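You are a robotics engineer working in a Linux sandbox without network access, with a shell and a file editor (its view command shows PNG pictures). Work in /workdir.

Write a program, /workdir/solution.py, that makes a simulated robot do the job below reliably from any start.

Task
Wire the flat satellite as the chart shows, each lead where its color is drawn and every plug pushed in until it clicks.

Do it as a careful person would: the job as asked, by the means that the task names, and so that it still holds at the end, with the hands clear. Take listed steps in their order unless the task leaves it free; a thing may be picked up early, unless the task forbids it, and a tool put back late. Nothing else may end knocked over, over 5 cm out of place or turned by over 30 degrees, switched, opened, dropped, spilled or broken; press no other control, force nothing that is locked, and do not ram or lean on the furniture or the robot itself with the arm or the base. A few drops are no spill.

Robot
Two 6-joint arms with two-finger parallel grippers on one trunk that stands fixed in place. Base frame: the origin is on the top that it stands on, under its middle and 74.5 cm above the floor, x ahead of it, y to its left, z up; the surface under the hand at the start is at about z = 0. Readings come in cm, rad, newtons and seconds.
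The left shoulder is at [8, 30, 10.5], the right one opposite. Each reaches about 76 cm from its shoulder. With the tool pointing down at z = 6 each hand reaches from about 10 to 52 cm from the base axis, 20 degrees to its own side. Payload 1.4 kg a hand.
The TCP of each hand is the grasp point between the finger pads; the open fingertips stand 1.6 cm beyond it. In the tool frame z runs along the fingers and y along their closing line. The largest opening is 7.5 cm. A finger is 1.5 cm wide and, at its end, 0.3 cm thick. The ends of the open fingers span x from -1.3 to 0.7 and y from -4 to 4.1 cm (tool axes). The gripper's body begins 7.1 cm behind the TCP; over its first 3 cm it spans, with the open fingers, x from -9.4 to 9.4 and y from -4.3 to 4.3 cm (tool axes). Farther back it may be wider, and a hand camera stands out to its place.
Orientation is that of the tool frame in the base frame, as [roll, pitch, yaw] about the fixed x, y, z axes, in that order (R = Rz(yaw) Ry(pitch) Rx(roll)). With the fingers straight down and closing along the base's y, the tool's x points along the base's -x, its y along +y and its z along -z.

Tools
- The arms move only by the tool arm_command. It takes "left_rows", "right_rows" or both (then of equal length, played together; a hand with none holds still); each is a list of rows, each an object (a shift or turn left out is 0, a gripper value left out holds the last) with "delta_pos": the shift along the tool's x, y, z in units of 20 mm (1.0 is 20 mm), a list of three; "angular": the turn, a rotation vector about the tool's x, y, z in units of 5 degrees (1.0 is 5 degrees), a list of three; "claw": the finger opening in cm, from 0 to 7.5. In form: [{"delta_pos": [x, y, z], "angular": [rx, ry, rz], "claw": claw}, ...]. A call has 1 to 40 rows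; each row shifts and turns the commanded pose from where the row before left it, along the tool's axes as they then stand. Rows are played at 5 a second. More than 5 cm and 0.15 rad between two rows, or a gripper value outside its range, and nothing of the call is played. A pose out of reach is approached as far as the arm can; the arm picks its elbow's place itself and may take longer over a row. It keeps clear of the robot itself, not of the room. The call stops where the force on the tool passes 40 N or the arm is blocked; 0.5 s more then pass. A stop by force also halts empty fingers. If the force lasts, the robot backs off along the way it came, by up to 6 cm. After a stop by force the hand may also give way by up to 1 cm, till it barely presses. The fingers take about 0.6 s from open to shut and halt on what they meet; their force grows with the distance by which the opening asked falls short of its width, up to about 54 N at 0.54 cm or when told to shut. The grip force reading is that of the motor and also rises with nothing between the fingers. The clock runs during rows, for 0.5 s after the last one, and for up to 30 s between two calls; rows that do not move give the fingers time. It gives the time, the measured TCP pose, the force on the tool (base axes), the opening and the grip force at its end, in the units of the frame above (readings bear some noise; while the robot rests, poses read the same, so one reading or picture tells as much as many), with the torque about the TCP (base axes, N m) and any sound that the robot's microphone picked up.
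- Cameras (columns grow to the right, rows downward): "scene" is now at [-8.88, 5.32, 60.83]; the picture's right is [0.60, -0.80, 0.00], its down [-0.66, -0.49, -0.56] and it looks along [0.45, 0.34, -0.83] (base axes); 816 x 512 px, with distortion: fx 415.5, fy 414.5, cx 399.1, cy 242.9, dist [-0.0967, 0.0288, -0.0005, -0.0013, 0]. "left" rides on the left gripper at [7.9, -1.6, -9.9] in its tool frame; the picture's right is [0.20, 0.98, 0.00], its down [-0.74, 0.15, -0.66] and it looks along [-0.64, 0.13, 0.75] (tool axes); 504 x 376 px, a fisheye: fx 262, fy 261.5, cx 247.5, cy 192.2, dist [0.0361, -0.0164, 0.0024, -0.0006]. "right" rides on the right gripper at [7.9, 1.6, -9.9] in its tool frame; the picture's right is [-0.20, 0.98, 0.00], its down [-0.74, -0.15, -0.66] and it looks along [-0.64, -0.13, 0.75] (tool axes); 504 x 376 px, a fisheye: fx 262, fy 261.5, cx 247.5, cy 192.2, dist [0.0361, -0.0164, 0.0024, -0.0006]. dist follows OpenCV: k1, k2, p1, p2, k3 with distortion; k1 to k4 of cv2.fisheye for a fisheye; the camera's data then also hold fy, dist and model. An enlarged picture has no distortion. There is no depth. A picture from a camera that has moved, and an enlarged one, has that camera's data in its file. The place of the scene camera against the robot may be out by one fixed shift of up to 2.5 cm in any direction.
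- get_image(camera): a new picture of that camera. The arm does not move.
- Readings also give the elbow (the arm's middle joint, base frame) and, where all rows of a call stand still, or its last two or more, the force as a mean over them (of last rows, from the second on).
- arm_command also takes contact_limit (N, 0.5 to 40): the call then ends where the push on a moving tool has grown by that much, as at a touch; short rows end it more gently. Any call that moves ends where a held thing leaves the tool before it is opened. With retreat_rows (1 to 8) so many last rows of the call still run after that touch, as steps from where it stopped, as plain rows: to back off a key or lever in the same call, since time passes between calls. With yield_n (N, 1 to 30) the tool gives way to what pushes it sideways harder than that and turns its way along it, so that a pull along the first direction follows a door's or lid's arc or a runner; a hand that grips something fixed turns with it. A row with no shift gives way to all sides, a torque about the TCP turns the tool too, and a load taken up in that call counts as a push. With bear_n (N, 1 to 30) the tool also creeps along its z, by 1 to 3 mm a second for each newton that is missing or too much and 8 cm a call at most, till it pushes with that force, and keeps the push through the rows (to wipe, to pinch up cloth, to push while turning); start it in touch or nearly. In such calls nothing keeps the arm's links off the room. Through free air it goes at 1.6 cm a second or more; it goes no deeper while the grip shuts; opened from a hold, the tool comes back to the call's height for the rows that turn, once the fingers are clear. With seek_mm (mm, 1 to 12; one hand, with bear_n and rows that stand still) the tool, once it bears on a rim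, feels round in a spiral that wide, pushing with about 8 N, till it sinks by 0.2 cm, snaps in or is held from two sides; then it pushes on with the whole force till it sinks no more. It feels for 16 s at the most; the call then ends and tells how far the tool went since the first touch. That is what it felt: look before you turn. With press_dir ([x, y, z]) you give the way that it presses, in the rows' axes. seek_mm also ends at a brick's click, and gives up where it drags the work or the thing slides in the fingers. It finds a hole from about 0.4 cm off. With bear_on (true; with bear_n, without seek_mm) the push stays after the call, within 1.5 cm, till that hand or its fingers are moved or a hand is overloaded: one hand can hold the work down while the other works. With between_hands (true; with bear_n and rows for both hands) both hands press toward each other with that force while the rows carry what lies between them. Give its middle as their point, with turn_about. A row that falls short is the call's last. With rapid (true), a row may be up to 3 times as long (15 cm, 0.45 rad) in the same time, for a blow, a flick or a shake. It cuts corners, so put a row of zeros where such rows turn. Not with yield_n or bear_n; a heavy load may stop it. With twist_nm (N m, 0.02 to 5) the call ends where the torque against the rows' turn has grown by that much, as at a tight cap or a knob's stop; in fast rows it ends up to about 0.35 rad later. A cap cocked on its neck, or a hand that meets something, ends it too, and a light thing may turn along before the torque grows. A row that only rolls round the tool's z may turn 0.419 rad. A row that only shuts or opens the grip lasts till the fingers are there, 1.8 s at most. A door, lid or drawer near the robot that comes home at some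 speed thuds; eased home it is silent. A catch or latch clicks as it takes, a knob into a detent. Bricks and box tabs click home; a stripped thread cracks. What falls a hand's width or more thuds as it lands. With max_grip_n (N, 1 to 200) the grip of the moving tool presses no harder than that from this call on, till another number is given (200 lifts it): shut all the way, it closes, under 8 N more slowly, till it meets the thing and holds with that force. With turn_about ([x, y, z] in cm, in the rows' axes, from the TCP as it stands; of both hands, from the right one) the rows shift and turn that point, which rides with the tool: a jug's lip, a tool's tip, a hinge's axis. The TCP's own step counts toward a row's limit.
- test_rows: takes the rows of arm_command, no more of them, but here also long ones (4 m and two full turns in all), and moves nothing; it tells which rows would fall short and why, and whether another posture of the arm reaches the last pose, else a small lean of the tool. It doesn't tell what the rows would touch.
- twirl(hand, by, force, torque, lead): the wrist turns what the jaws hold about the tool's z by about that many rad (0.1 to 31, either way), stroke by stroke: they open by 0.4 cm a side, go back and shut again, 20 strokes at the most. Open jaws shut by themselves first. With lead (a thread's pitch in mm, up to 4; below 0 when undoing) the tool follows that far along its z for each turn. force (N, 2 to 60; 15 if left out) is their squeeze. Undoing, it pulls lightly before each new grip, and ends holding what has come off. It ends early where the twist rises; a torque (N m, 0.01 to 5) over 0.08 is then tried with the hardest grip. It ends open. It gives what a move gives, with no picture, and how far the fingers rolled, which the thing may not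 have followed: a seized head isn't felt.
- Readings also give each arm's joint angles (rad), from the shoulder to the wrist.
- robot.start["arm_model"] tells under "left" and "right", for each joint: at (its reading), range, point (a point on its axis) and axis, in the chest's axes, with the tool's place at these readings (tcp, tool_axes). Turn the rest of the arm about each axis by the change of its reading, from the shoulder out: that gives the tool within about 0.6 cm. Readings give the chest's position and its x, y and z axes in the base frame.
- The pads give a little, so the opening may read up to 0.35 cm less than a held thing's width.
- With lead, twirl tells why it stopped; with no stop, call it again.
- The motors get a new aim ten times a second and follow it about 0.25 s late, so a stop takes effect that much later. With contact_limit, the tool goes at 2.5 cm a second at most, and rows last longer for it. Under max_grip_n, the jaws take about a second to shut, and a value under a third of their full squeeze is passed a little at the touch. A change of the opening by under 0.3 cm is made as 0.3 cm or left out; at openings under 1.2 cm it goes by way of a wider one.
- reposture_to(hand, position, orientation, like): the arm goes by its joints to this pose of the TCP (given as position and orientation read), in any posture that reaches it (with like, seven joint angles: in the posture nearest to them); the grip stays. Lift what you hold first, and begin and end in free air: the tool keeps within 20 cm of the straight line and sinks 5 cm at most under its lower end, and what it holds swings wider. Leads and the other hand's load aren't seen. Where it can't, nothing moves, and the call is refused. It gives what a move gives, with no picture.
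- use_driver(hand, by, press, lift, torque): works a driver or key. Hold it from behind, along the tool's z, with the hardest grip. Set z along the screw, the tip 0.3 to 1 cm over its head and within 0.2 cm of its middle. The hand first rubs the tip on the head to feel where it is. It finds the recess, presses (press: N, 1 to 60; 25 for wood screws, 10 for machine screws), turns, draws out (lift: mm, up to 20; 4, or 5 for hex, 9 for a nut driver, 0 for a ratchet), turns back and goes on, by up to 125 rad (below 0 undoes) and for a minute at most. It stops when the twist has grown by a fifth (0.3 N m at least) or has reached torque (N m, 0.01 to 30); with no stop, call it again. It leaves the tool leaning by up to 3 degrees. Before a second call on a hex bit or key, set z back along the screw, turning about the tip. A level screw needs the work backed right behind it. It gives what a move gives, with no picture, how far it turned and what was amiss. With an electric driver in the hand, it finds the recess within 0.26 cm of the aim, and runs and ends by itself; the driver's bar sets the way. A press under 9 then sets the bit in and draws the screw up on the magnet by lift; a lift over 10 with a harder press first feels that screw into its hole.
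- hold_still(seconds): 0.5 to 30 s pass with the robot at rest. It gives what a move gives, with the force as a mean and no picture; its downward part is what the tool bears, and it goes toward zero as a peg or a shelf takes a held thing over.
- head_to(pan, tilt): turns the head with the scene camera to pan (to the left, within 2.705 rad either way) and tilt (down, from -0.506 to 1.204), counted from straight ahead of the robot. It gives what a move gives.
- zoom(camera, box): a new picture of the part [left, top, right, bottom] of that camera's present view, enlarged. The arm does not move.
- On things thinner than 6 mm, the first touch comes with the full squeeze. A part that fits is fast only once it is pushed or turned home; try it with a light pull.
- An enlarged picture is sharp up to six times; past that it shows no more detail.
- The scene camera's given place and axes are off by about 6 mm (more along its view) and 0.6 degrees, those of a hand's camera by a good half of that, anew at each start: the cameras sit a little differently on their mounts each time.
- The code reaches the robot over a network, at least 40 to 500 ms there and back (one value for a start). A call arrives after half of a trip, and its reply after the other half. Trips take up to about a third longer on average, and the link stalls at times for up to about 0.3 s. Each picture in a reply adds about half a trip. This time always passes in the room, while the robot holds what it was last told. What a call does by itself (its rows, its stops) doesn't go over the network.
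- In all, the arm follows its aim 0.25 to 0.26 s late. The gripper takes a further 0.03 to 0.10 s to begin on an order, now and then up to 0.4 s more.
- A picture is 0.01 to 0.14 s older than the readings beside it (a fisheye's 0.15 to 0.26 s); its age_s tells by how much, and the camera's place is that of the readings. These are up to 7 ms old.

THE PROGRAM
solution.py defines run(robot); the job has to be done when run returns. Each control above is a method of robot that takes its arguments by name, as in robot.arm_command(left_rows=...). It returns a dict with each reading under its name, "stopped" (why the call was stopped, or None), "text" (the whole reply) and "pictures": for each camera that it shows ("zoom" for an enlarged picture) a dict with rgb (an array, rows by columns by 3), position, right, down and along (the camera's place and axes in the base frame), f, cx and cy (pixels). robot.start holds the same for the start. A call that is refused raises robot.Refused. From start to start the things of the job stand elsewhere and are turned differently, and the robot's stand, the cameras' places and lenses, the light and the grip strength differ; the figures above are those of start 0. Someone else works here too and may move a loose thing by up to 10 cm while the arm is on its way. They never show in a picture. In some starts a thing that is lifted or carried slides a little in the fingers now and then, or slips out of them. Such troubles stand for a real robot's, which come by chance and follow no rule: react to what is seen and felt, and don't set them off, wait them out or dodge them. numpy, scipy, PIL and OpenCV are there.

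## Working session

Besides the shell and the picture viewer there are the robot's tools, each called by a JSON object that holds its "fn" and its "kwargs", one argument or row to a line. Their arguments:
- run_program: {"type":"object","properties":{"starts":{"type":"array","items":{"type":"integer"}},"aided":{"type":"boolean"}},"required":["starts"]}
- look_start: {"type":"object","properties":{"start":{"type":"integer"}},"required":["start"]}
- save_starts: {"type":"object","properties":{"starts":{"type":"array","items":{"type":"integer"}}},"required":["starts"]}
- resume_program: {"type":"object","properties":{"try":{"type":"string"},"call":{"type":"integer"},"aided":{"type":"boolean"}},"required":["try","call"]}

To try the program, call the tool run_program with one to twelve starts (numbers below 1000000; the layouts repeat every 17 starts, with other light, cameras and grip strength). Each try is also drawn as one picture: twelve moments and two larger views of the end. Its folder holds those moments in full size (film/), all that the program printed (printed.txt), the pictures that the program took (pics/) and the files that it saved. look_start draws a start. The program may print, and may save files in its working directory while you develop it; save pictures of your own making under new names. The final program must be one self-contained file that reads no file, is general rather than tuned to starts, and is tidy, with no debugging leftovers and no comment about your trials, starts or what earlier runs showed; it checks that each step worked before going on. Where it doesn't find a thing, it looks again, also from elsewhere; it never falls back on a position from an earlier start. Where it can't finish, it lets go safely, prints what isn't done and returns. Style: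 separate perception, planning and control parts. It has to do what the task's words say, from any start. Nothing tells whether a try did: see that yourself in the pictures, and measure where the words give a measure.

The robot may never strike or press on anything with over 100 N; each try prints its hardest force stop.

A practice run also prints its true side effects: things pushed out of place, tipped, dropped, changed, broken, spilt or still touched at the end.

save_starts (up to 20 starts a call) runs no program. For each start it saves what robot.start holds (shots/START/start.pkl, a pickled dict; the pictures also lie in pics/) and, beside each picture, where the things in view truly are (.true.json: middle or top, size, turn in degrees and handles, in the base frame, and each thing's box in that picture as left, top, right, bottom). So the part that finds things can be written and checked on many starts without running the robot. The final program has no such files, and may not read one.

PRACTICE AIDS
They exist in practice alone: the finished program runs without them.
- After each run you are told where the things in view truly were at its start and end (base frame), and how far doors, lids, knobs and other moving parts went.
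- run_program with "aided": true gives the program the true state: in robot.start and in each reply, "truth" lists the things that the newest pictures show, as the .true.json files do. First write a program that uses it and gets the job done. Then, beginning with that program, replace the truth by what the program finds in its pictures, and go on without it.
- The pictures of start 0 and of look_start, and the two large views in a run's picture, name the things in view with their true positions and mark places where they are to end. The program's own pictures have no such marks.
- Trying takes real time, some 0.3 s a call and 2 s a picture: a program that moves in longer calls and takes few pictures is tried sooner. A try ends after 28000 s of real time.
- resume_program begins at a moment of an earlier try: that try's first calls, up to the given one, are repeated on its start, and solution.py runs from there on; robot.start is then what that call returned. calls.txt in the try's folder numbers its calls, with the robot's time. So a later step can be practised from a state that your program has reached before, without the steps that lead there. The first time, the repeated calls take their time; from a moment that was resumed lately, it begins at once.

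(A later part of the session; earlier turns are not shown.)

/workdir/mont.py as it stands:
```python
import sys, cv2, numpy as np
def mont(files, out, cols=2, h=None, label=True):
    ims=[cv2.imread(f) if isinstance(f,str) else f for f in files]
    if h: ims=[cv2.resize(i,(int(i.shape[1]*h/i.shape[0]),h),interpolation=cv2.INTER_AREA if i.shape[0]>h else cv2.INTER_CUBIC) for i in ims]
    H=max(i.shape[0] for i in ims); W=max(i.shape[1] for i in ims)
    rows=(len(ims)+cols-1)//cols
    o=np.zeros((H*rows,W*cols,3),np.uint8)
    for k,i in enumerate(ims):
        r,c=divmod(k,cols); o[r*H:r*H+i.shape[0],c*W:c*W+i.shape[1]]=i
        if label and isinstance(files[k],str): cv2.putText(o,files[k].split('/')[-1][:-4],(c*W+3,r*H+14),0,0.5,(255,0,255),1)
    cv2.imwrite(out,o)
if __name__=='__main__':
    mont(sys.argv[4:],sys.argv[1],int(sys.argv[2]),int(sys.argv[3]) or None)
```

```bash
cd /workdir; for s in 0 2 4 7 8 10 11; do echo "--- start $s"; grep -E "=====|grasp|^With|^While|clicked|missed|lay |out of reach|stopped" runs/017_start$s/printed.txt | cut -c1-170 | sed -e 's/ real .*//' -e "s/left hand out of reach, approached as far as the arm can//" | awk '{printf "%s\n", $0}' | head -75; done | grep -v clicked | cut -c1-150 | head -330
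```

```text
--- start 0
23s #14 ========= yellow ['POWER B', 'RADIO POWER']
28s #16 grasp left (True, -0.2, 0, 0) [ 9.4  57.08  0.57]
90s #51 ========= yellow ['RADIO POWER']
93s #53 grasp left (True, -0.2, 0, 0) [27.59 43.03  1.31]
158s #89 ========= blue ['RADIO LINK', 'COMPUTER LINK']
165s #93 grasp left (True, -0.1, 0, 0) [ 25.22 -12.7    0.76]
   #96 [': row 2 (row 2: joint 4 at its end (1 is at the shoulder); short by 0.4 cm and 0.035 rad)']
236s #129 ========= blue ['COMPUTER LINK']
239s #131 grasp left (True, -0.2, 0, 0) [27.61 -9.4   1.24]
   #172 [": row 5 (row 5: the arm would meet the robot's body; short by 0.4 cm and 0.0 rad)"]
   #180 [": row 1 (row 1: the arm would meet the robot's body; short by 0.3 cm and 0.017 rad)"]
   #182 [": row 1 (row 1: the arm would meet the robot's body; short by 0.8 cm and 0.0 rad)"]
327s #182 ========= orange ['POWER A', 'COMPUTER POWER']
   #183 ['stops so far: 1, the hardest at 53 N', 'stopped in row 3 (left hand): the force on the tool passed its limit at 53 N (the readings are from 
With the orange lead: the left arm stopped: stopped in row 3 (left hand): the force on the tool passed its limit at 53 N (the readings are from after 
330s #184 ========= orange ['POWER A', 'COMPUTER POWER']
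334s #186 grasp left (True, -0.2, 0, 0) [16.74 51.55  1.02]
399s #221 missed  TRUE [23.4, 24.5, 5.3] yaw -200 tilt 1
417s #231 missed  TRUE [23.7, 24.5, 5.9] yaw -200 tilt 1
446s #247 missed  TRUE [23.5, 24.5, 5.3] yaw -199 tilt 2
479s #264 missed  TRUE [23.5, 24.5, 5.4] yaw -200 tilt 2
With the orange lead: the orange plug did not click into COMPUTER POWER.
486s #266 lay [13.7   2.76  3.62]
   #267 [': row 3 (row 3: joint 4 at its end (1 is at the shoulder); short by 0.4 cm and 0.017 rad)', 'stops so fa
496s #271 ========= orange ['POWER A', 'COMPUTER POWER']
   #272 [': row 2 (row 2: joint 4 at its end (1 is at the shoulder); short by 3.3 cm and 0.07 rad)', 'stops so far
497s #273 grasp left (True, -0.1, 0, 0) [30.14 22.28  1.18]
   #274 [': row 2 (row 2: joint 4 at its end (1 is at the shoulder); short by 3.5 cm and 0.07 rad)', 'stops so far
With the orange lead: the fingers missed the plug.
514s #284 ========= orange ['POWER A', 'COMPUTER POWER']
   #285 [': row 6 (row 6: joint 4 at its end (1 is at the shoulder); short by 0.7 cm and 0.035 rad)', 'stops so fa
516s #286 grasp left (True, -0.2, 0.17, 0) [22.26 17.34  4.57]
With the orange lead: the fingers missed the plug.
537s #298 ========= orange ['POWER A', 'COMPUTER POWER']
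541s #300 grasp left (True, -0.1, 0.33, -0.18) [22.76 16.98  4.62]
   #303 [': row 6 (row 6: joint 4 at its end (1 is at the shoulder); short by 0.5 cm and 0.07 rad)', 'stops so far
With the orange lead: the orange plug is not where it was seen.
556s #308 ========= green ['COMPUTER SUN', 'SENSOR OUT']
--- start 2
22s #14 ========= yellow ['POWER B', 'RADIO POWER']
With the yellow lead: no yellow plug was found where it can be taken.
52s #37 ========= yellow ['POWER B', 'RADIO POWER']
73s #54 grasp left (True, -0.2, 0.17, -0.18) [40.06 72.44  0.76]
95s #65 lay [26.89 52.16  1.9 ]
107s #71 grasp left (True, -0.2, 0, 0) [26.99 51.13  0.57]
168s #107 ========= yellow ['RADIO POWER']
171s #109 grasp left (False, -0.1, 0.33, -0.18) [49.52 45.91  0.5 ]
187s #118 lay [41.58 45.51  1.84]
201s #124 grasp left (True, -0.2, 0, 0) [41.14 45.72  0.4 ]
285s #173 ========= blue ['RADIO LINK', 'COMPUTER LINK']
289s #175 grasp left (True, -0.1, 0, 0) [ 17.35 -11.43   0.51]
351s #212 ========= blue ['RADIO LINK']
354s #214 grasp left (True, -0.1, 0, 0) [28.58 -1.56  1.03]
432s #258 ========= orange ['POWER A', 'COMPUTER POWER']
436s #260 grasp left (True, -0.2, 0, 0) [19.16 46.05  0.83]
499s #295 ========= orange ['POWER A']
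501s #297 grasp left (True, -0.1, 0, 0) [29.34 43.05  1.09]
570s #335 ========= green ['COMPUTER SUN', 'SENSOR OUT']
573s #337 grasp left (True, -0.2, 0, 0) [20.57  1.73  0.48]
640s #375 ========= green ['COMPUTER SUN']
642s #377 grasp left (True, -0.2, -0.33, 0.18) [27.12  0.82  0.9 ]
With the green lead: the green plug is not where it was seen.
662s #386 ========= green ['COMPUTER SUN']
667s #388 grasp left (True, 0.15, 0.17, 0.35) [27.25  1.02  0.89]
With the green lead: the green plug is not where it was seen.
697s #397 ========= green ['COMPUTER SUN']
702s #399 grasp left (True, 0.15, 0.17, 0.35) [27.27  0.96  0.82]
With the green lead: the green plug is not where it was seen.
732s #408 ========= green ['COMPUTER SUN']
736s #410 grasp left (True, 0.15, 0.17, 0.35) [27.27  0.98  0.86]
With the green lead: the green plug is not where it was seen.
766s #419 ========= red ['POWER BAT', 'BATTERY OUT']
--- start 4
19s #14 ========= yellow ['POWER B', 'RADIO POWER']
24s #16 grasp left (True, -0.2, 0, 0) [ 5.53 65.04  0.92]
77s #50 ========= yellow ['RADIO POWER']
79s #52 grasp left (True, -0.1, 0, 0) [25.05 41.79  1.28]
   #71 ['stopped in row 3 (left hand): the held thing left the tool; the commanded pose is now the measured one']
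With the yellow lead: the left arm stopped: stopped in row 3 (left hand): the held thing left the tool; the commanded pose is now the measured one.
114s #73 ========= yellow ['RADIO POWER']
117s #75 grasp left (True, -0.2, 0, 0) [18.13 42.2   0.7 ]
169s #111 ========= blue ['RADIO LINK', 'COMPUTER LINK']
175s #115 grasp left (True, -0.2, 0, 0) [ 2.35 -8.77  0.58]
With the blue lead: there is no free way.
195s #126 lay [  8.87 -12.11   2.64]
While setting the plug down: there is no free way.
197s #128 ========= blue ['RADIO LINK', 'COMPUTER LINK']
206s #132 grasp left (True, -0.2, 0, 0) [  3.29 -12.83   0.49]
   #135 [": row 2 (row 2: the arm would meet the robot's body; short by 1.0 cm and 0.0 rad)"]
With the blue lead: there is no free way.
225s #142 lay [  8.92 -11.99   2.6 ]
While setting the plug down: there is no free way.
228s #144 ========= blue ['RADIO LINK', 'COMPUTER LINK']
236s #148 grasp left (True, -0.2, 0, 0) [ 2.38 -8.51  0.61]
With the blue lead: there is no free way.
256s #159 lay [  9.3  -12.14   2.6 ]
While setting the plug down: there is no free way.
259s #161 ========= blue ['RADIO LINK', 'COMPUTER LINK']
267s #165 grasp left (True, -0.2, 0, 0) [  3.2  -12.28   0.5 ]
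With the blue lead: there is no free way.
287s #176 lay [  9.11 -12.12   2.61]
   #178 [': row 5 (row 5: the arm would meet the other arm; short by 0.6 cm and 0.0 rad)']
299s #182 ========= blue ['RADIO LINK', 'COMPUTER LINK']
--- start 7
25s #14 ========= yellow ['POWER B', 'RADIO POWER']
31s #16 grasp left (True, -0.2, 0, 0) [ 4.56 59.89  0.38]
90s #47 missed  TRUE [35.2, 25.0, 5.9] yaw -179 tilt 2
114s #61 ========= yellow ['RADIO POWER']
117s #63 grasp left (True, 0, 0, 0) [30.14 43.98  0.91]
194s #102 ========= blue ['RADIO LINK', 'COMPUTER LINK']
200s #106 grasp left (True, -0.2, 0, 0) [ 9.23 -8.29  1.01]
274s #143 ========= blue ['COMPUTER LINK']
278s #145 grasp left (True, -0.2, 0, -0.18) [29.35 -1.43  0.72]
With the blue lead: the fingers missed the plug.
302s #157 ========= blue ['COMPUTER LINK']
306s #159 grasp left (True, -0.1, 0, 0) [30.04 -1.03  0.91]
369s #193 ========= orange ['POWER A', 'COMPUTER POWER']
373s #195 grasp left (True, -0.2, 0, 0) [ 7.42 49.05  1.01]
437s #228 ========= orange ['POWER A']
440s #230 grasp left (True, -0.2, 0, 0) [18.42 47.64  0.59]
528s #277 ========= green ['COMPUTER SUN', 'SENSOR OUT']
532s #279 grasp left (True, -0.2, -0.17, 0) [5.07 8.09 0.97]
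613s #320 ========= green ['COMPUTER SUN']
616s #322 grasp left (True, -0.2, 0, 0.35) [10.08  1.36  0.66]
With the green lead: there is no free way.
616s #322 ========= green ['COMPUTER SUN']
619s #324 grasp left (True, -0.1, 0.17, 0.18) [10.36  1.5   0.6 ]
With the green lead: there is no free way.
619s #324 ========= green ['COMPUTER SUN']
621s #326 grasp left (True, -0.2, 0, 0.35) [10.35  1.57  0.68]
With the green lead: there is no free way.
621s #326 ========= green ['COMPUTER SUN']
623s #328 grasp left (True, -0.2, 0, 0.35) [10.32  1.65  0.78]
With the green lead: there is no free way.
623s #328 ========= red ['POWER BAT', 'BATTERY OUT']
--- start 8
22s #14 ========= yellow ['POWER B', 'RADIO POWER']
27s #16 grasp left (True, -0.2, 0, 0) [21.6  58.59  0.56]
93s #53 ========= yellow ['RADIO POWER']
95s #55 grasp left (True, 0, 0, 0) [42.63 41.93  1.  ]
180s #104 ========= blue ['RADIO LINK', 'COMPUTER LINK']
187s #108 grasp left (True, 0.15, 0, -0.18) [ 39.32 -11.91   0.41]
282s #162 ========= blue ['COMPUTER LINK']
288s #166 grasp left (True, -0.1, 0, 0) [43.9  -4.16  0.51]
385s #219 ========= orange ['POWER A', 'COMPUTER POWER']
388s #221 grasp left (True, -0.2, 0, 0) [39.92 56.16  0.59]
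454s #259 ========= orange ['COMPUTER POWER']
457s #261 grasp left (True, 0, 0, 0) [44.62 45.89  0.93]
514s #293 missed  TRUE [33.6, 24.4, 5.9] yaw -267 tilt 1
535s #306 ========= green ['COMPUTER SUN', 'SENSOR OUT']
538s #308 grasp left (True, -0.2, 0, 0) [18.08 -0.42  0.59]
601s #344 ========= green ['COMPUTER SUN']
603s #346 grasp left (True, -0.2, 0, 0) [27.27 -4.23  0.53]
664s #381 ========= red ['POWER BAT', 'BATTERY OUT']
667s #383 grasp left (True, -0.2, 0, 0) [28.78 44.38  0.39]
726s #418 ========= red ['POWER BAT']
729s #420 grasp left (True, -0.2, 0, 0) [27.23 44.68  0.27]
--- start 10
21s #14 ========= yellow ['POWER B', 'RADIO POWER']
25s #16 grasp left (True, -0.1, 0, 0) [30.2  67.56  0.39]
84s #52 ========= yellow ['RADIO POWER']
86s #54 grasp left (True, 0, 0, 0) [42.36 41.94  0.93]
146s #89 missed  TRUE [45.1, 15.2, 5.9] yaw -223 tilt 3
179s #108 ========= blue ['RADIO LINK', 'COMPUTER LINK']
185s #112 grasp left (True, 0.45, 0, 0) [ 39.37 -14.37   0.45]
206s #123 lay [18.85  2.57  1.86]
218s #129 grasp left (True, -0.2, 0, 0) [18.27  2.49  0.45]
280s #168 ========= blue ['RADIO LINK']
282s #170 grasp left (True, -0.2, 0, 0) [35.11 -1.42  0.53]
303s #180 lay [18.66  6.24  2.53]
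317s #186 grasp left (True, -0.2, 0, 0) [19.34  6.61  0.83]
399s #237 ========= orange ['POWER A', 'COMPUTER POWER']
402s #239 grasp left (True, -0.2, 0, 0) [15.86 51.32  0.76]
458s #274 ========= orange ['POWER A']
461s #276 grasp left (True, -0.1, 0, 0) [30.01 42.    1.03]
524s #314 ========= green ['COMPUTER SUN', 'SENSOR OUT']
527s #316 grasp left (True, -0.2, 0, 0) [21.4  -5.39  0.45]
593s #357 ========= green ['COMPUTER SUN']
596s #359 grasp left (True, -0.2, -0.33, 0) [25.6   0.14  0.82]
657s #397 ========= red ['POWER BAT', 'BATTERY OUT']
659s #399 grasp left (True, -0.2, 0, 0) [15.37 38.16  0.52]
   #404 [": row 2 (row 2: the arm would meet the robot's body; short by 0.4 cm and 0.0 rad)"]
   #407 [": row 1 (row 1: the arm would meet the robot's body; short by 0.3 cm and 0.0 rad)"]
   #408 [": row 2 (row 2: the arm would meet the robot's body; short by 0.5 cm and 0.0 rad)"]
With the red lead: the fingers missed the plug.
675s #411 ========= red ['POWER BAT', 'BATTERY OUT']
   #412 [': row 2 (row 2: joint 4 at its end (1 is at the shoulder); short by 1.1 cm and 0.0 rad)']
677s #413 grasp left (True, -0.2, 0, 0) [15.08 37.9   0.47]
With the red lead: the fingers missed the plug.
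694s #425 ========= red ['POWER BAT', 'BATTERY OUT']
699s #427 grasp left (True, -0.35, 0, 0) [14.96 37.66  0.48]
With the red lead: the red plug is not under the fingers.
707s #432 ========= red ['POWER BAT', 'BATTERY OUT']
712s #434 grasp left (True, -0.35, 0, 0) [14.95 37.64  0.58]
With the red lead: the red plug is not under the fingers.
720s #439 ========= red ['POWER BAT', 'BATTERY OUT']
726s #441 grasp left (True, -0.35, 0, 0) [14.95 37.64  0.46]
With the red lead: the red plug is not under the fingers.
741s #450 ========= red ['POWER BAT', 'BATTERY OUT']
--- start 11
20s #14 ========= yellow ['POWER B', 'RADIO POWER']
24s #16 grasp left (True, -0.2, 0, 0) [24.99 65.18  0.65]
77s #51 ========= yellow ['RADIO POWER']
88s #63 grasp left (True, -0.2, 0.17, -0.18) [37.49 39.24  0.85]
   #90 ['stopped in row 4 (left hand): the held thing left the tool; the commanded pose is now the measured one']
With the yellow lead: the left arm stopped: stopped in row 4 (left hand): the held thing left the tool; the commanded pose is now the measured one.
133s #92 ========= yellow ['RADIO POWER']
137s #94 grasp left (True, -0.2, 0, 0) [29.93 40.16  0.55]
   #122 ['stopped in row 3 (left hand): the held thing left the tool; the commanded pose is now the measured one']
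With the yellow lead: the left arm stopped: stopped in row 3 (left hand): the held thing left the tool; the commanded pose is now the measured one.
179s #124 ========= yellow ['RADIO POWER']
182s #126 grasp left (True, -0.2, 0, 0) [30.37 40.87  1.09]
   #153 ['stopped in row 4 (left hand): the held thing left the tool; the commanded pose is now the measured one']
With the yellow lead: the left arm stopped: stopped in row 4 (left hand): the held thing left the tool; the commanded pose is now the measured one.
225s #155 ========= yellow ['RADIO POWER']
228s #157 grasp left (True, -0.2, 0, 0) [29.08 41.21  0.61]
   #175 ['stopped in row 3 (left hand): the held thing left the tool; the commanded pose is now the measured one']
With the yellow lead: the left arm stopped: stopped in row 3 (left hand): the held thing left the tool; the commanded pose is now the measured one.
257s #177 ========= blue ['RADIO LINK', 'COMPUTER LINK']
263s #179 grasp left (True, -0.2, 0, 0) [ 11.53 -11.42   0.81]
314s #214 ========= blue ['RADIO LINK']
317s #216 grasp left (True, -0.2, 0, 0) [25.39 -3.06  1.  ]
376s #254 missed  TRUE [40.4, 9.4, 5.9] yaw -168 tilt 5
403s #271 ========= orange ['POWER A', 'COMPUTER POWER']
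407s #273 grasp left (True, -0.2, 0, 0) [35.   54.86  0.77]
461s #308 ========= orange ['COMPUTER POWER']
463s #310 grasp left (True, -0.2, 0, 0) [38.01 50.06  0.39]
518s #344 ========= green ['COMPUTER SUN', 'SENSOR OUT']
521s #346 grasp left (True, -0.2, 0, 0) [17.85 -5.63  0.91]
576s #382 ========= green ['COMPUTER SUN']
578s #384 grasp left (True, -0.2, 0, 0) [20.33 -5.84  0.63]
630s #417 missed  TRUE [28.3, 14.4, 5.9] yaw -136 tilt 1
654s #433 ========= red ['POWER BAT', 'BATTERY OUT']
657s #435 grasp left (True, -0.2, 0, 0) [11.99 36.52  0.87]
   #436 [": row 11 (row 11: the arm would meet the robot's body; short by 0.6 cm and 0.07 rad)"]
   #438 [": row 1 (row 1: the arm would meet the robot's body; short by 0.9 cm and 0.0 rad)"]
   #440 [": row 5 (row 5: the arm would meet the robot's body; short by 0.6 cm and 0.017 rad)"]
   #443 [": row 1 (row 1: the arm would meet the robot's body; short by 0.4 cm and 0.0 rad)"]
With the red lead: the fingers missed the plug.
While lifting the hand: a pose is out of reach.
671s #446 ========= red ['POWER BAT', 'BATTERY OUT']
```

```bash
cd /workdir; grep -v " aim \|offsets" runs/017_start11/printed.txt | sed -n '/#51 ====/,/#177 ====/p' | cut -c1-200;  grep -v " aim \|offsets" runs/017_start4/printed.txt | sed -n '/#50 ====/,/#73 ====/p' | cut -c1-200; ls runs/017_start11/pics | grep png | sed -n 20,60p | tr '\n' ' '
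```

```text
77s #51 ========= yellow ['RADIO POWER'] real 146
79s #53 hand sees yellow [[40.0, 25.0, 4.9], [37.2, 39.6, 1.2]]
84s #57 head sees yellow [37.38 39.03  0.93] yaw 169 s0.21 TRUE [37.2, 39.6, 1.2] yaw -39 tilt 70; 
86s #60 head sees yellow [[40.0, 25.0, 4.9], [37.2, 39.6, 1.2]]
88s #63 head sees yellow [37.49 39.24  0.85] yaw 172 s0.15 TRUE [37.2, 39.6, 1.2] yaw -39 tilt 70; 
88s #63 grasp left (True, -0.2, 0.17, -0.18) [37.49 39.24  0.85]
93s #65 hand sees yellow [36.94 39.25  1.08] yaw 162 s0.50 TRUE [37.2, 39.6, 1.2] yaw -39 tilt 70; [44.44 12.27  0.77] yaw -133 s0.14 TRUE [40.0, 25.0, 4.9] yaw -178 tilt 0; 
94s #67 refine [37.01 39.23  1.06] d [ 0.07 -0.02 -0.02] yaw 162 rise -16 [0.69 0.19 1.  ]  TRUE [37.2, 39.6, 1.2] yaw -39 tilt 70
99s #70 down err [0.27 0.59 0.03] held [ 0.99 -0.21  1.36] th 66 F [2.0, 4.3, 6.0]
107s #74 held [1.82 0.1  1.46] th 96.3 [0.71 0.3  0.25] w 1.35 at [25.22 39.63  7.  ] tilt 79 TRUE [25.3, 39.8, 7.0] yaw 60 tilt 72
114s #78  tip err [-0.16  0.2  -0.14] lag [-0.2  0.3 -0.6  0.6 -1.1 -0.2] w 1.42
115s #79  tip err [-0.    0.36  0.01] lag [-0.   0.4 -0.8  1.2 -2.   0. ] w 1.42
117s #80  tip err [0.11 0.41 0.06] lag [-0.1 -0.  -0.4  1.3 -3.2 -0.3] w 1.45
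118s #81  tip err [0.18 0.06 0.12] lag [-0.1 -0.3  0.1  1.2 -3.2 -0.3] w 1.42
123s #85 held [0.89 0.11 2.74] th 42.8 [0.96 0.71 1.  ] w 1.35 at [25.37 39.52  7.41] tilt 26 TRUE [25.5, 39.5, 7.6] yaw 38 tilt 24
129s #89  tip err [ 0.28  0.72 -0.1 ] lag [ 0.7 -0.4  0.3  1.  -1.4  0.8] w 1.42
   #90 ['stopped in row 4 (left hand): the held thing left the tool; the commanded pose is now the measured one']
With the yellow lead: the left arm stopped: stopped in row 4 (left hand): the held thing left the tool; the commanded pose is now the measured one.
133s #92 ========= yellow ['RADIO POWER'] real 252
137s #94 hand sees yellow [29.93 40.16  0.55] yaw -171 s0.30 TRUE [29.8, 40.2, 0.8] yaw -16 tilt 87; [54.87 37.8   0.73] yaw 113 s0.15 TRUE [40.0, 25.0, 4.9] yaw -178 tilt 0; 
137s #94 grasp left (True, -0.2, 0, 0) [29.93 40.16  0.55]
139s #96 hand sees yellow [29.49 40.18  0.98] yaw -166 s0.39 TRUE [29.8, 40.3, 0.8] yaw -121 tilt 87; 
140s #98 refine [29.51 40.03  0.77] d [ 0.02 -0.15 -0.21] yaw -166 rise 3 [0.96 0.14 0.46]  TRUE [29.8, 40.2, 0.8] yaw -7 tilt 87
145s #101 down err [0.37 0.1  0.77] held [ 1.07 -0.01  1.85] th 83 F [5.9, 3.2, 15.1]
153s #105 held [0.74 0.08 2.08] th 83.8 [0.96 0.62 0.62] w 1.35 at [25.68 40.74  6.71] tilt 59 TRUE [25.8, 40.7, 6.9] yaw 15 tilt 56
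159s #109  tip err [-0.05  0.48 -0.21] lag [ 0.2  0.2 -0.5  0.9 -1.3  0.1] w 1.42
160s #110  tip err [-0.04  0.03 -0.09] lag [-0.2  0.1 -0.7  1.1 -1.8 -0.1] w 1.42
162s #111  tip err [0.03 0.16 0.07] lag [-0.   0.3 -0.7  1.2 -2.2 -0.3] w 1.45
163s #112  tip err [0.05 0.09 0.08] lag [-0.1  0.4 -0.6  1.2 -2.4 -0.5] w 1.42
168s #116 held [0.08 0.11 2.8 ] th 34.1 [0.86 0.73 1.  ] w 1.35 at [25.47 39.3   7.8 ] tilt 17 TRUE [25.6, 39.3, 7.9] yaw 15 tilt 17
173s #120  tip err [ 0.26  0.66 -0.02] lag [ 0.8  0.1  0.4  0.5 -1.3  0.6] w 1.42
175s #121  tip err [0.29 0.38 0.02] lag [ 0.4 -0.1  0.4  1.3 -2.7  0.4] w 1.42
   #122 ['stopped in row 3 (left hand): the held thing left the tool; the commanded pose is now the measured one']
With the yellow lead: the left arm stopped: stopped in row 3 (left hand): the held thing left the tool; the commanded pose is now the measured one.
179s #124 ========= yellow ['RADIO POWER'] real 342
182s #126 hand sees yellow [30.37 40.87  1.09] yaw -168 s0.26 TRUE [30.7, 41.0, 0.9] yaw -35 tilt 85; 
182s #126 grasp left (True, -0.2, 0, 0) [30.37 40.87  1.09]
185s #128 hand sees yellow [30.46 40.78  1.03] yaw -168 s0.41 TRUE [30.7, 41.0, 0.9] yaw -35 tilt 85; [38.96 25.43  4.22] yaw 128 s0.23 TRUE [40.0, 25.0, 4.9] yaw -177 tilt 0; 
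186s #130 refine [30.56 40.76  0.88] d [ 0.09 -0.03 -0.15] yaw -168 rise 1 [1.   0.13 1.  ]  TRUE [30.7, 41.0, 0.9] yaw -35 tilt 85
189s #132 down err [0.14 0.02 0.22] held [0.9  0.   1.33] th 79 F [3.7, 0.8, 4.8]
197s #136 held [0.74 0.05 1.61] th 81.1 [0.92 0.62 0.62] w 1.35 at [25.69 40.58  6.82] tilt 60 TRUE [25.8, 40.6, 7.0] yaw -6 tilt 53
203s #140  tip err [-0.03  0.55 -0.4 ] lag [ 0.2 -0.2 -0.6  1.4 -1.1  0.1] w 1.45
205s #141  tip err [-0.05  0.56 -0.02] lag [ 0.5 -0.6 -0.5  1.7 -2.5  0.2] w 1.42
207s #142  tip err [-0.01  0.44  0.13] lag [ 0.6 -0.2 -0.5  2.  -3.9  0.3] w 1.45
208s #143  tip err [0.03 0.14 0.16] lag [ 0.5  0.1 -0.4  2.  -4.3  0.2] w 1.45
212s #147 held [0.15 0.07 2.36] th 40.4 [0.88 0.7  1.  ] w 1.35 at [25.49 39.2   7.79] tilt 22 TRUE [25.6, 39.2, 8.0] yaw -12 tilt 22
219s #151  tip err [ 0.08  0.73 -0.32] lag [ 0.8 -0.6  0.5  0.9 -1.2  0.6] w 1.45
220s #152  tip err [ 0.05  0.51 -0.08] lag [ 0.9 -0.4  0.1  1.9 -2.7  0.4] w 1.45
   #153 ['stopped in row 4 (left hand): the held thing left the tool; the commanded pose is now the measured one']
With the yellow lead: the left arm stopped: stopped in row 4 (left hand): the held thing left the tool; the commanded pose is now the measured one.
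225s #155 ========= yellow ['RADIO POWER'] real 440
228s #157 hand sees yellow [29.08 41.21  0.61] yaw -174 s0.17 TRUE [28.9, 40.9, 1.2] yaw -57 tilt 74; 
228s #157 grasp left (True, -0.2, 0, 0) [29.08 41.21  0.61]
230s #159 hand sees yellow [28.66 40.71  1.09] yaw -169 s0.45 TRUE [28.9, 40.9, 1.2] yaw -57 tilt 74; 
232s #161 refine [28.67 40.81  1.14] d [0.01 0.1  0.06] yaw -168 rise -10 [0.75 0.55 1.  ]  TRUE [28.9, 40.9, 1.2] yaw -57 tilt 74
236s #164 down err [-0.07  0.01 -0.18] held [ 0.75 -0.02  0.98] th 68 F [0.4, -1.0, 1.8]
244s #168 held [0.67 0.06 1.37] th 72.7 [0.94 0.68 0.5 ] w 1.35 at [25.64 40.42  6.81] tilt 55 TRUE [25.8, 40.3, 7.2] yaw 8 tilt 47
250s #172  tip err [ 0.04  0.66 -0.53] lag [ 0.5 -0.8 -0.4  1.3 -0.9  0.3] w 1.42
252s #173  tip err [0.11 0.77 0.02] lag [ 0.6 -0.7 -0.5  2.4 -3.2  0.2] w 1.42
253s #174  tip err [-0.11 -0.33  0.15] lag [ 0.3 -0.6 -0.2  1.4 -2.5  0.2] w 1.45
   #175 ['stopped in row 3 (left hand): the held thing left the tool; the commanded pose is now the measured one']
With the yellow lead: the left arm stopped: stopped in row 3 (left hand): the held thing left the tool; the commanded pose is now the measured one.
257s #177 ========= blue ['RADIO LINK', 'COMPUTER LINK'] real 499
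77s #50 ========= yellow ['RADIO POWER'] real 154
79s #52 hand sees yellow [25.05 41.79  1.28] yaw 147 s0.48 TRUE [26.3, 41.0, 2.0] yaw -255 tilt 66; 
79s #52 grasp left (True, -0.1, 0, 0) [25.05 41.79  1.28]
83s #54 hand sees yellow [24.65 41.4   1.99] yaw 138 s0.47 TRUE [26.3, 41.0, 2.0] yaw -255 tilt 66; 
85s #56 refine [24.79 41.33  2.01] d [ 0.15 -0.07  0.02] yaw 136 rise -23 [0.96 0.3  1.  ]  TRUE [26.3, 41.0, 2.0] yaw -255 tilt 66
89s #59 down err [0.17 0.21 0.28] held [ 0.68 -0.3   1.55] th 62 F [-2.1, 0.1, 7.6]
98s #63 held [0.82 0.03 1.56] th 62.9 [1.   0.43 1.  ] w 1.34 at [14.03 40.56  7.43] tilt 46 TRUE [15.5, 40.2, 7.5] yaw -138 tilt 45
104s #67  tip err [ 0.06  0.62 -0.34] lag [ 0.1 -0.4 -0.5  1.8 -0.5  0.2] w 1.42
106s #68  tip err [0.1  0.84 0.16] lag [-0.4 -0.4 -0.4  3.1 -2.7 -0.4] w 1.42
108s #69  tip err [-0.08  0.84  0.32] lag [-0.2  0.2 -0.1  4.  -4.9 -0.1] w 1.44
109s #70  tip err [-0.03  0.42  0.23] lag [-0.2  0.5  0.2  4.3 -6.  -0.3] w 1.46
   #71 ['stopped in row 3 (left hand): the held thing left the tool; the commanded pose is now the measured one']
With the yellow lead: the left arm stopped: stopped in row 3 (left hand): the held thing left the tool; the commanded pose is now the measured one.
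114s #73 ========= yellow ['RADIO POWER'] real 224
065_left.png 069_scene.png 070_zoom.png 072_scene.png 073_zoom.png 075_scene.png 076_zoom.png 078_left.png 081_zoom.png 090_zoom.png 103_zoom.png 114_left.png 116_left.png 118_zoom.png 127_zoom.png 139_zoom.png 151_left.png 153_left.png 155_zoom.png 162_zoom.png 174_zoom.png 186_left.png 188_left.png 190_zoom.png 198_zoom.png 210_left.png 212_left.png 214_zoom.png 222_zoom.png 234_zoom.png 236_left.png 237_zoom.png 240_left.png 241_zoom.png 250_left.png 253_left.png 255_left.png 257_zoom.png 265_zoom.png 277_zoom.png 280_left.png 
```

```bash
cd /workdir; P=runs/017_start11/pics; python3 mont.py v/a.png 4 330 $P/065_left.png $P/078_left.png $P/081_zoom.png $P/090_zoom.png $P/103_zoom.png $P/116_left.png $P/118_zoom.png $P/127_zoom.png $P/139_zoom.png $P/155_zoom.png $P/162_zoom.png $P/174_zoom.png
```

```text
(no output)
```

View /workdir/v/a.png

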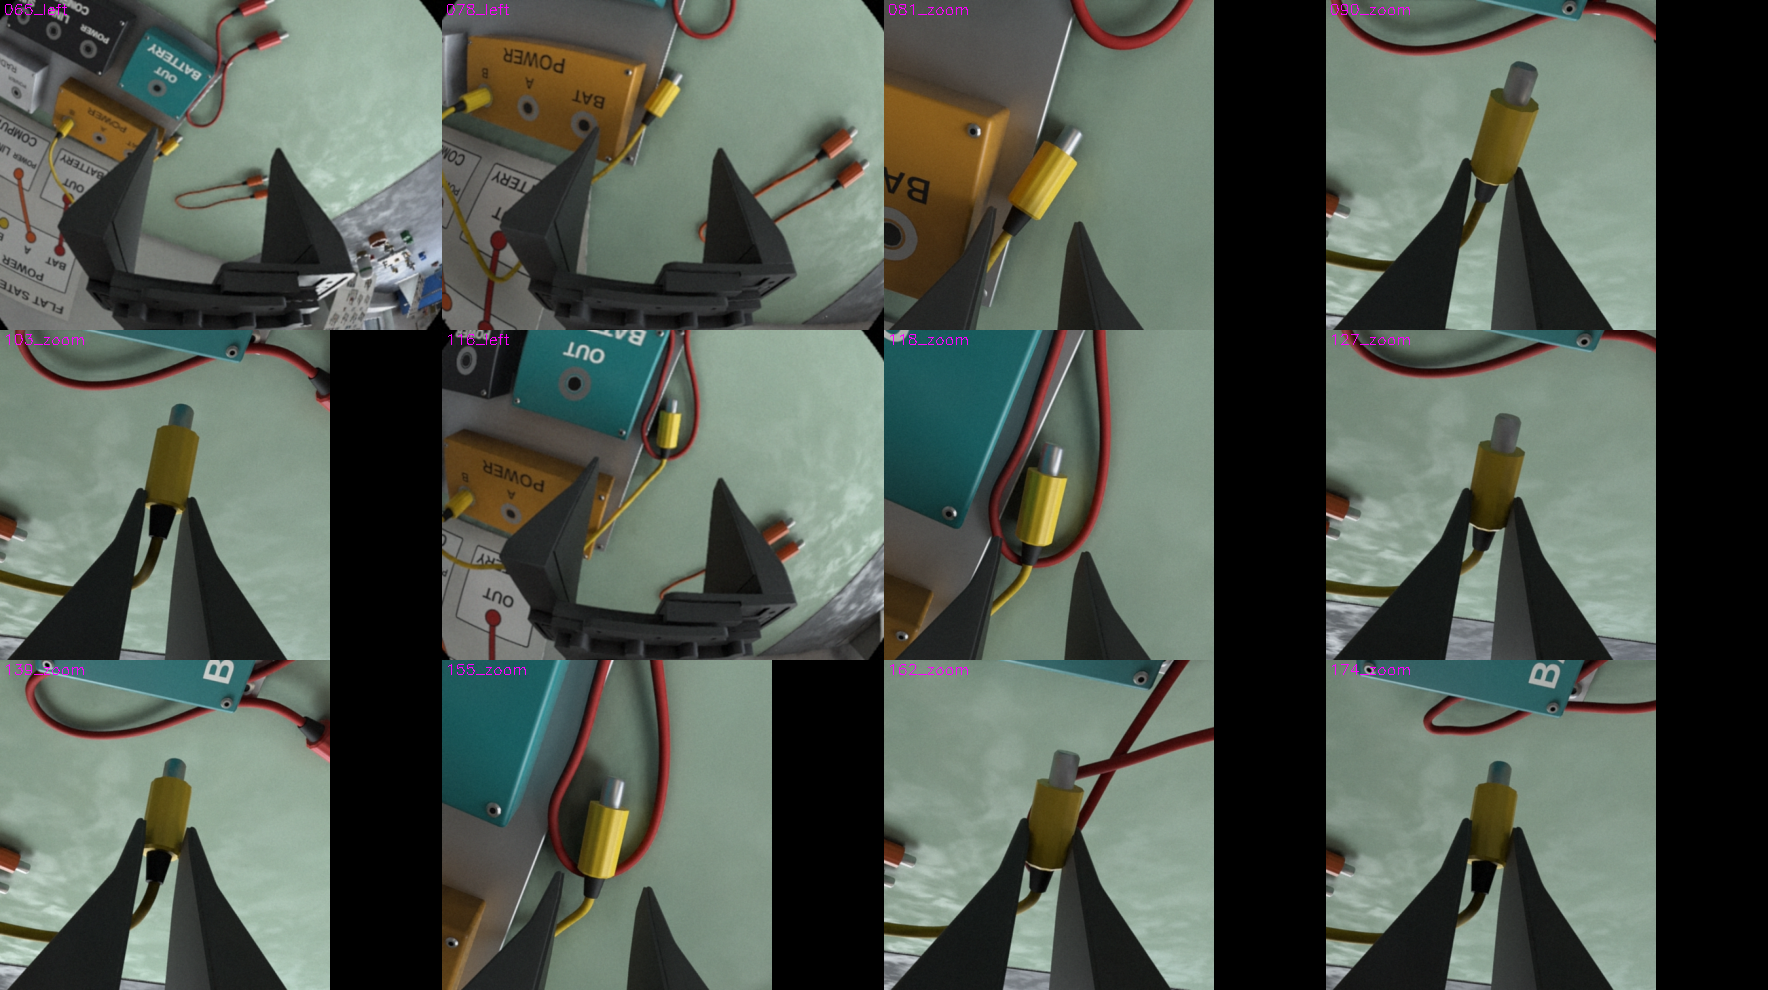

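```bash
cd /workdir; cat dev/tipstats.py; grep -n "PIVOT\|PINCH" src_016/c_planning.py | head; cd dev; python3 tipstats.py '017_*' | cut -c1-200
```

```text
import sys,re,glob
for f in sorted(sum((glob.glob(f'/workdir/runs/{a}/log.txt') or glob.glob(f'/workdir/runs/{a}/printed.txt') for a in sys.argv[1:]),[])):
    L=open(f).read().split('\n'); print(f.split('/')[-2])
    last=None; lag=0; intip=False
    for l in L:
        m=re.search(r' held \[(.*?)\] th (\S+) \[',l)
        if 'tip err' in l:
            intip=True; v=[float(x) for x in re.search(r'lag \[(.*?)\]',l)[1].split()]; lag=max(lag,(v[3]**2+v[4]**2)**.5)
        elif m:
            cur=[float(x) for x in m[1].split()]+[float(m[2])]
            if intip: print('  %s (%.2f %.2f %3.0f) -> (%.2f %.2f %3.0f) lag %.1f'%(l.split()[1],last[0],last[2],last[3],cur[0],cur[2],cur[3],lag))
            intip=False; lag=0; last=cur
        elif l.startswith('With') and intip:
            print('  (%.2f %.2f %3.0f) -> FAIL lag %.1f'%(last[0],last[2],last[3],lag),l[:100]); intip=False; lag=0
8:PINCH = np.array([-0.4, 0.0, 0.9])  # the middle of the grip, in the tool frame
153:        pose = Pose(self.plug @ [0, 0, -0.75 * forward] - R @ PINCH, R)
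218:        self.length = np.clip((held @ [0, 0, PIN_END] - PINCH) @ held.R[:, 2], 2.6, 3.6)
017_start0
  #37 (0.93 1.33  87) -> (0.07 2.16  25) lag 3.2
  #76 (0.84 1.04  64) -> (0.19 1.61  31) lag 5.4
  #114 (1.13 1.06  88) -> (0.50 1.69  30) lag 6.3
  #156 (0.51 0.95  80) -> (-0.22 1.73  41) lag 7.8
  #168 (-0.22 1.73  41) -> (-0.32 1.80  30) lag 8.9
  #206 (1.06 1.33  86) -> (0.26 2.01  22) lag 4.3
017_start1
  #39 (0.87 1.14  84) -> (0.23 1.83  24) lag 3.4
  #78 (0.83 1.99  60) -> (0.30 2.32  35) lag 4.6
  #89 (0.30 2.32  35) -> (0.11 2.33  29) lag 4.9
  #131 (0.83 1.79  82) -> (0.32 2.34  28) lag 2.7
  #174 (1.21 1.17  72) -> (0.78 1.50  34) lag 5.8
  #186 (0.78 1.50  34) -> (0.68 1.52  29) lag 5.8
  #227 (0.98 1.43  84) -> (0.26 2.02  17) lag 3.4
  #289 (1.10 1.10  94) -> (0.31 2.04  31) lag 4.2
  #367 (0.95 1.54  94) -> (0.19 2.36  38) lag 3.4
  #377 (0.19 2.36  38) -> (-0.20 2.63  31) lag 4.0
  #436 (1.06 1.24  21) -> (0.94 1.20  18) lag 1.3
  (1.33 1.02 102) -> FAIL lag 3.9 With the orange lead: the left arm stopped: stopped in row 6 (left hand): the held thing left the to
  #486 (1.21 1.14  89) -> (0.60 1.63  28) lag 4.8
  #526 (1.18 1.35  82) -> (0.66 1.89  28) lag 4.2
  #565 (1.11 1.44  84) -> (0.45 1.99  20) lag 3.0
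017_start10
  #36 (1.03 1.13  88) -> (0.28 1.94  21) lag 3.0
  #76 (0.94 1.43  66) -> (0.09 2.02  25) lag 6.0
  #152 (0.96 1.42  78) -> (0.46 1.91  27) lag 4.0
  #209 (0.92 1.15  59) -> (0.57 1.47  35) lag 6.0
  #221 (0.57 1.47  35) -> (0.43 1.53  28) lag 5.7
  #260 (0.98 1.46  84) -> (0.23 2.02  16) lag 3.2
  #298 (0.96 1.62  61) -> (0.48 1.94  30) lag 4.6
  #339 (1.33 1.44  81) -> (0.82 2.01  27) lag 2.5
  #382 (0.55 1.19  85) -> (-0.06 1.97  29) lag 3.7
017_start11
  #37 (1.12 1.43  86) -> (0.42 2.10  20) lag 2.8
  #85 (1.82 1.46  96) -> (0.89 2.74  43) lag 3.5
  (0.89 2.74  43) -> FAIL lag 1.7 With the yellow lead: the left arm stopped: stopped in row 4 (left hand): the held thing left the to
  #116 (0.74 2.08  84) -> (0.08 2.80  34) lag 2.7
  (0.08 2.80  34) -> FAIL lag 3.0 With the yellow lead: the left arm stopped: stopped in row 3 (left hand): the held thing left the to
  #147 (0.74 1.61  81) -> (0.15 2.36  40) lag 4.7
  (0.15 2.36  40) -> FAIL lag 3.3 With the yellow lead: the left arm stopped: stopped in row 4 (left hand): the held thing left the to
  (0.67 1.37  73) -> FAIL lag 4.0 With the yellow lead: the left arm stopped: stopped in row 3 (left hand): the held thing left the to
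  #201 (0.84 1.42  80) -> (0.38 1.68  13) lag 4.2
  #241 (0.62 1.73  50) -> (0.33 2.00  32) lag 7.2
  #293 (1.16 1.42  85) -> (0.52 2.11  24) lag 3.0
  #331 (1.04 1.37  86) -> (0.33 2.15  32) lag 4.8
  #368 (1.01 1.67  79) -> (0.33 2.27  13) lag 3.9
  #405 (1.00 1.51  80) -> (0.44 2.11  23) lag 3.6
017_start2
  #92 (1.05 1.35  84) -> (0.34 1.87  17) lag 3.3
  #147 (1.23 1.43  85) -> (0.56 2.11  36) lag 5.1
  #158 (0.56 2.11  36) -> (0.21 2.26  25) lag 4.8
  #198 (0.96 1.19  88) -> (0.33 1.82  24) lag 3.4
  #241 (0.53 1.48  62) -> (-0.01 1.86  26) lag 6.1
  #281 (1.10 1.30  86) -> (0.35 1.94  17) lag 3.8
  #320 (0.81 1.38  72) -> (0.19 1.52  23) lag 5.4
  #358 (1.04 1.33  82) -> (0.39 1.96  20) lag 3.0
017_start4
  #36 (1.06 1.23  86) -> (0.29 1.94  20) lag 3.6
  (0.82 1.56  63) -> FAIL lag 7.4 With the yellow lead: the left arm stopped: stopped in row 3 (left hand): the held thing left the to
  #97 (0.71 1.37  75) -> (0.16 1.65  26) lag 6.1
017_start7
  #36 (0.97 1.49  84) -> (0.29 1.99  14) lag 3.1
  #86 (0.73 1.05  76) -> (0.07 1.40  29) lag 8.0
  #129 (0.77 1.33  75) -> (0.39 1.60  22) lag 5.6
  #180 (0.71 1.55  83) -> (-0.10 2.16  18) lag 3.8
  #215 (0.84 1.39  84) -> (0.24 1.72  16) lag 3.1
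  #252 (1.11 1.47  84) -> (0.36 2.05  34) lag 6.8
  #264 (0.36 2.05  34) -> (0.14 2.09  21) lag 6.7
  #302 (0.80 1.51  74) -> (0.33 1.90  24) lag 5.1
017_start8
  #37 (1.07 1.17  85) -> (0.36 1.72  23) lag 3.0
  #77 (0.77 1.55  65) -> (0.33 2.06  37) lag 4.8
  #88 (0.33 2.06  37) -> (-0.36 2.33  20) lag 5.1
  #133 (1.42 1.57  93) -> (0.78 2.37  35) lag 3.4
  #144 (0.78 2.37  35) -> (0.39 2.48  11) lag 3.2
  #191 (1.46 1.40  82) -> (0.87 2.05  34) lag 5.0
  #203 (0.87 2.05  34) -> (0.61 2.19  21) lag 6.4
  #245 (1.22 1.10  87) -> (0.55 1.78  26) lag 2.6
  #284 (1.02 0.81  80) -> (0.25 1.45  28) lag 7.1
  #329 (1.35 1.24  83) -> (0.81 1.80  23) lag 2.8
  #367 (1.33 1.28  83) -> (0.76 1.80  28) lag 3.2
  #405 (1.12 1.30  82) -> (0.49 1.93  24) lag 2.8
  #442 (1.18 1.39  81) -> (0.46 2.22  29) lag 3.2
```

```bash
cd /workdir; cat exp_probe.py; cat dev/probe_fit2.py; ls runs/018_start0
```

```text
import pickle, time
def run(robot):
    link = Link(robot); L, R = Arm(link, 'left'), Arm(link, 'right')
    for arm in (R, L):
        arm.move([arm.joints() - [0, 0.2, 0, 0, 0, 0], PARKED[arm.side] * [0, 1, 1, 1, 1, 1]], opening=2.7)
    rng = np.random.default_rng(int(abs(robot.start['left_force'][0] * 100 + robot.start['right_position'][0] * 1000)))
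    kin, out, t0 = L.kin, [], time.time()
    while time.time() - t0 < 150:
        if rng.random() < 0.6:
            az, r = rng.uniform(-1.4, 1.4), rng.uniform(4, 16); az0, r0 = az, 30
        else:
            az, r = rng.uniform(-1.95, -1.35), rng.uniform(18, 56); az0, r0 = -0.9, r
        z, turn, lean, side = rng.choice([1.8, 1.8, 5, 7, 9, 14]), rng.uniform(-1.9, 1.9), rng.uniform(-0.4, 0.5), rng.normal(0, 0.1)
        def at(az, r): return kin.joints(Pose([*(kin.base + r * np.array([np.cos(az), np.sin(az)])), z], leaning(az + turn, lean, side)))
        path = [at(a, b) for a, b in zip(np.linspace(az0, az, 34), np.linspace(r0, r, 34))]
        path = list(itertools.takewhile(lambda q: kin.margin(q) > 0.02, path))
        if len(path) < 12: continue
        path = list(np.linspace(L.aim, path[0], 6)[1:-1]) + path
        poses = [kin.pose(q) for q in [L.aim] + path]
        rows = [{'delta_pos': ((a.inv() @ b).p / 2).tolist(), 'angular': (np.degrees(rvec((a.inv() @ b).R)) / 5).tolist()} for a, b in zip(poses, poses[1:])]
        try: reply = robot.test_rows(left_rows=rows)
        except robot.Refused as e: print(e); continue
        out.append((np.array(path), reply['text']))
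        if len(out) == 1: print(list(reply))
    pickle.dump(out, open('probe.pkl', 'wb')); print(len(out))
from probe_fit import *
mid=np.array([(a+b)/2 for a,b in edge]); okk=ok[::6]
def prep(Q):
    T=[kin.pose(q) for q in Q]; U=np.array([kin.upper_arm(q) for q in Q])
    return np.array([t.p for t in T]),np.array([t.R for t in T]),U,Q
E_,O_=prep(mid),prep(okk)
def rod(p,a,b):
    a=np.asarray(a,float);b=np.asarray(b,float); d=b-a
    s=np.clip(((p-a)*d).sum(-1)/(d*d).sum(-1),0,1); return np.linalg.norm(p-a-s[...,None]*d,axis=-1)
B0=np.array([[8.5,-1.8,-11.8,3.6],[-0.5,0,0.8,2],[-2,0,-2.5,4],[-4.4,0,-7,6.5],[-4.4,0,-12,5.5],[-4.4,0,-17,5],[-4.4,0,-23,5]])
N=len(B0)
def gaps(x,S):
    p,R,U,Q=S
    b=x[:4*N].reshape(N,4); y=x[4*N:]
    w=np.einsum('nij,kj->nki',R,b[:,:3])+p[:,None]; rad=b[:,3]
    up=rod(w,U[:,None,0],U[:,None,1])-y[0]
    base=np.minimum(*[rod(w,[6,s,0],[6,s,y[1]])-y[2] for s in (30,-30)])
    plate=np.minimum(*[box_distance(w,[6-y[3],s-y[4],-5],[6+y[3],s+y[4],y[5]]) for s in (30,-30)])
    post=rod(w,[y[6],0,0],[y[7],0,60])-y[8]
    foot=box_distance(w,[y[9],-y[11],-5],[y[10],y[11],y[12]])
    return np.stack([up,base,plate,post,foot],1)-rad
x0=np.r_[B0.ravel(),2.4,11.6,3.6, 3,9.5,3, 2,-22,2.5, -6.5,3,4.5,4]
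wt=np.r_[np.tile([.2,.5,.2,.1],N),np.full(13,0.1)]
def res(x):
    return np.r_[gaps(x,E_).min((1,2)),0.5*np.minimum(gaps(x,O_).min((1,2)),0),wt*(x-x0)]
r=least_squares(res,x0,loss='cauchy',f_scale=0.6,max_nfev=60); x=r.x
np.set_printoptions(precision=1)
y=x[4*N:]; print(x[:4*N].reshape(N,4)); print('upper',y[0],'base',y[1:3],'plate',y[3:6],'post',y[6:9],'foot',y[9:])
g=gaps(x,E_); m=g.min((1,2)); print(np.percentile(m,[0,1,5,25,50,75,95,99,100]))
print(collections.Counter((int(a.argmin()//N),int(a.argmin()%N)) for a in g))
for i in np.argsort(-m)[:20]: print(m[i].round(1),E_[0][i],mid[i],divmod(int(g[i].argmin()),N),'cam',kin.pose(mid[i])@B0[0,:3],'wrist',kin.pose(mid[i])@B0[5,:3])
print(np.percentile(gaps(x,O_).min((1,2)),[0,.1,1,5]))
calls.txt
film
film.png
pics
printed.txt
probe.pkl
solution.py
```

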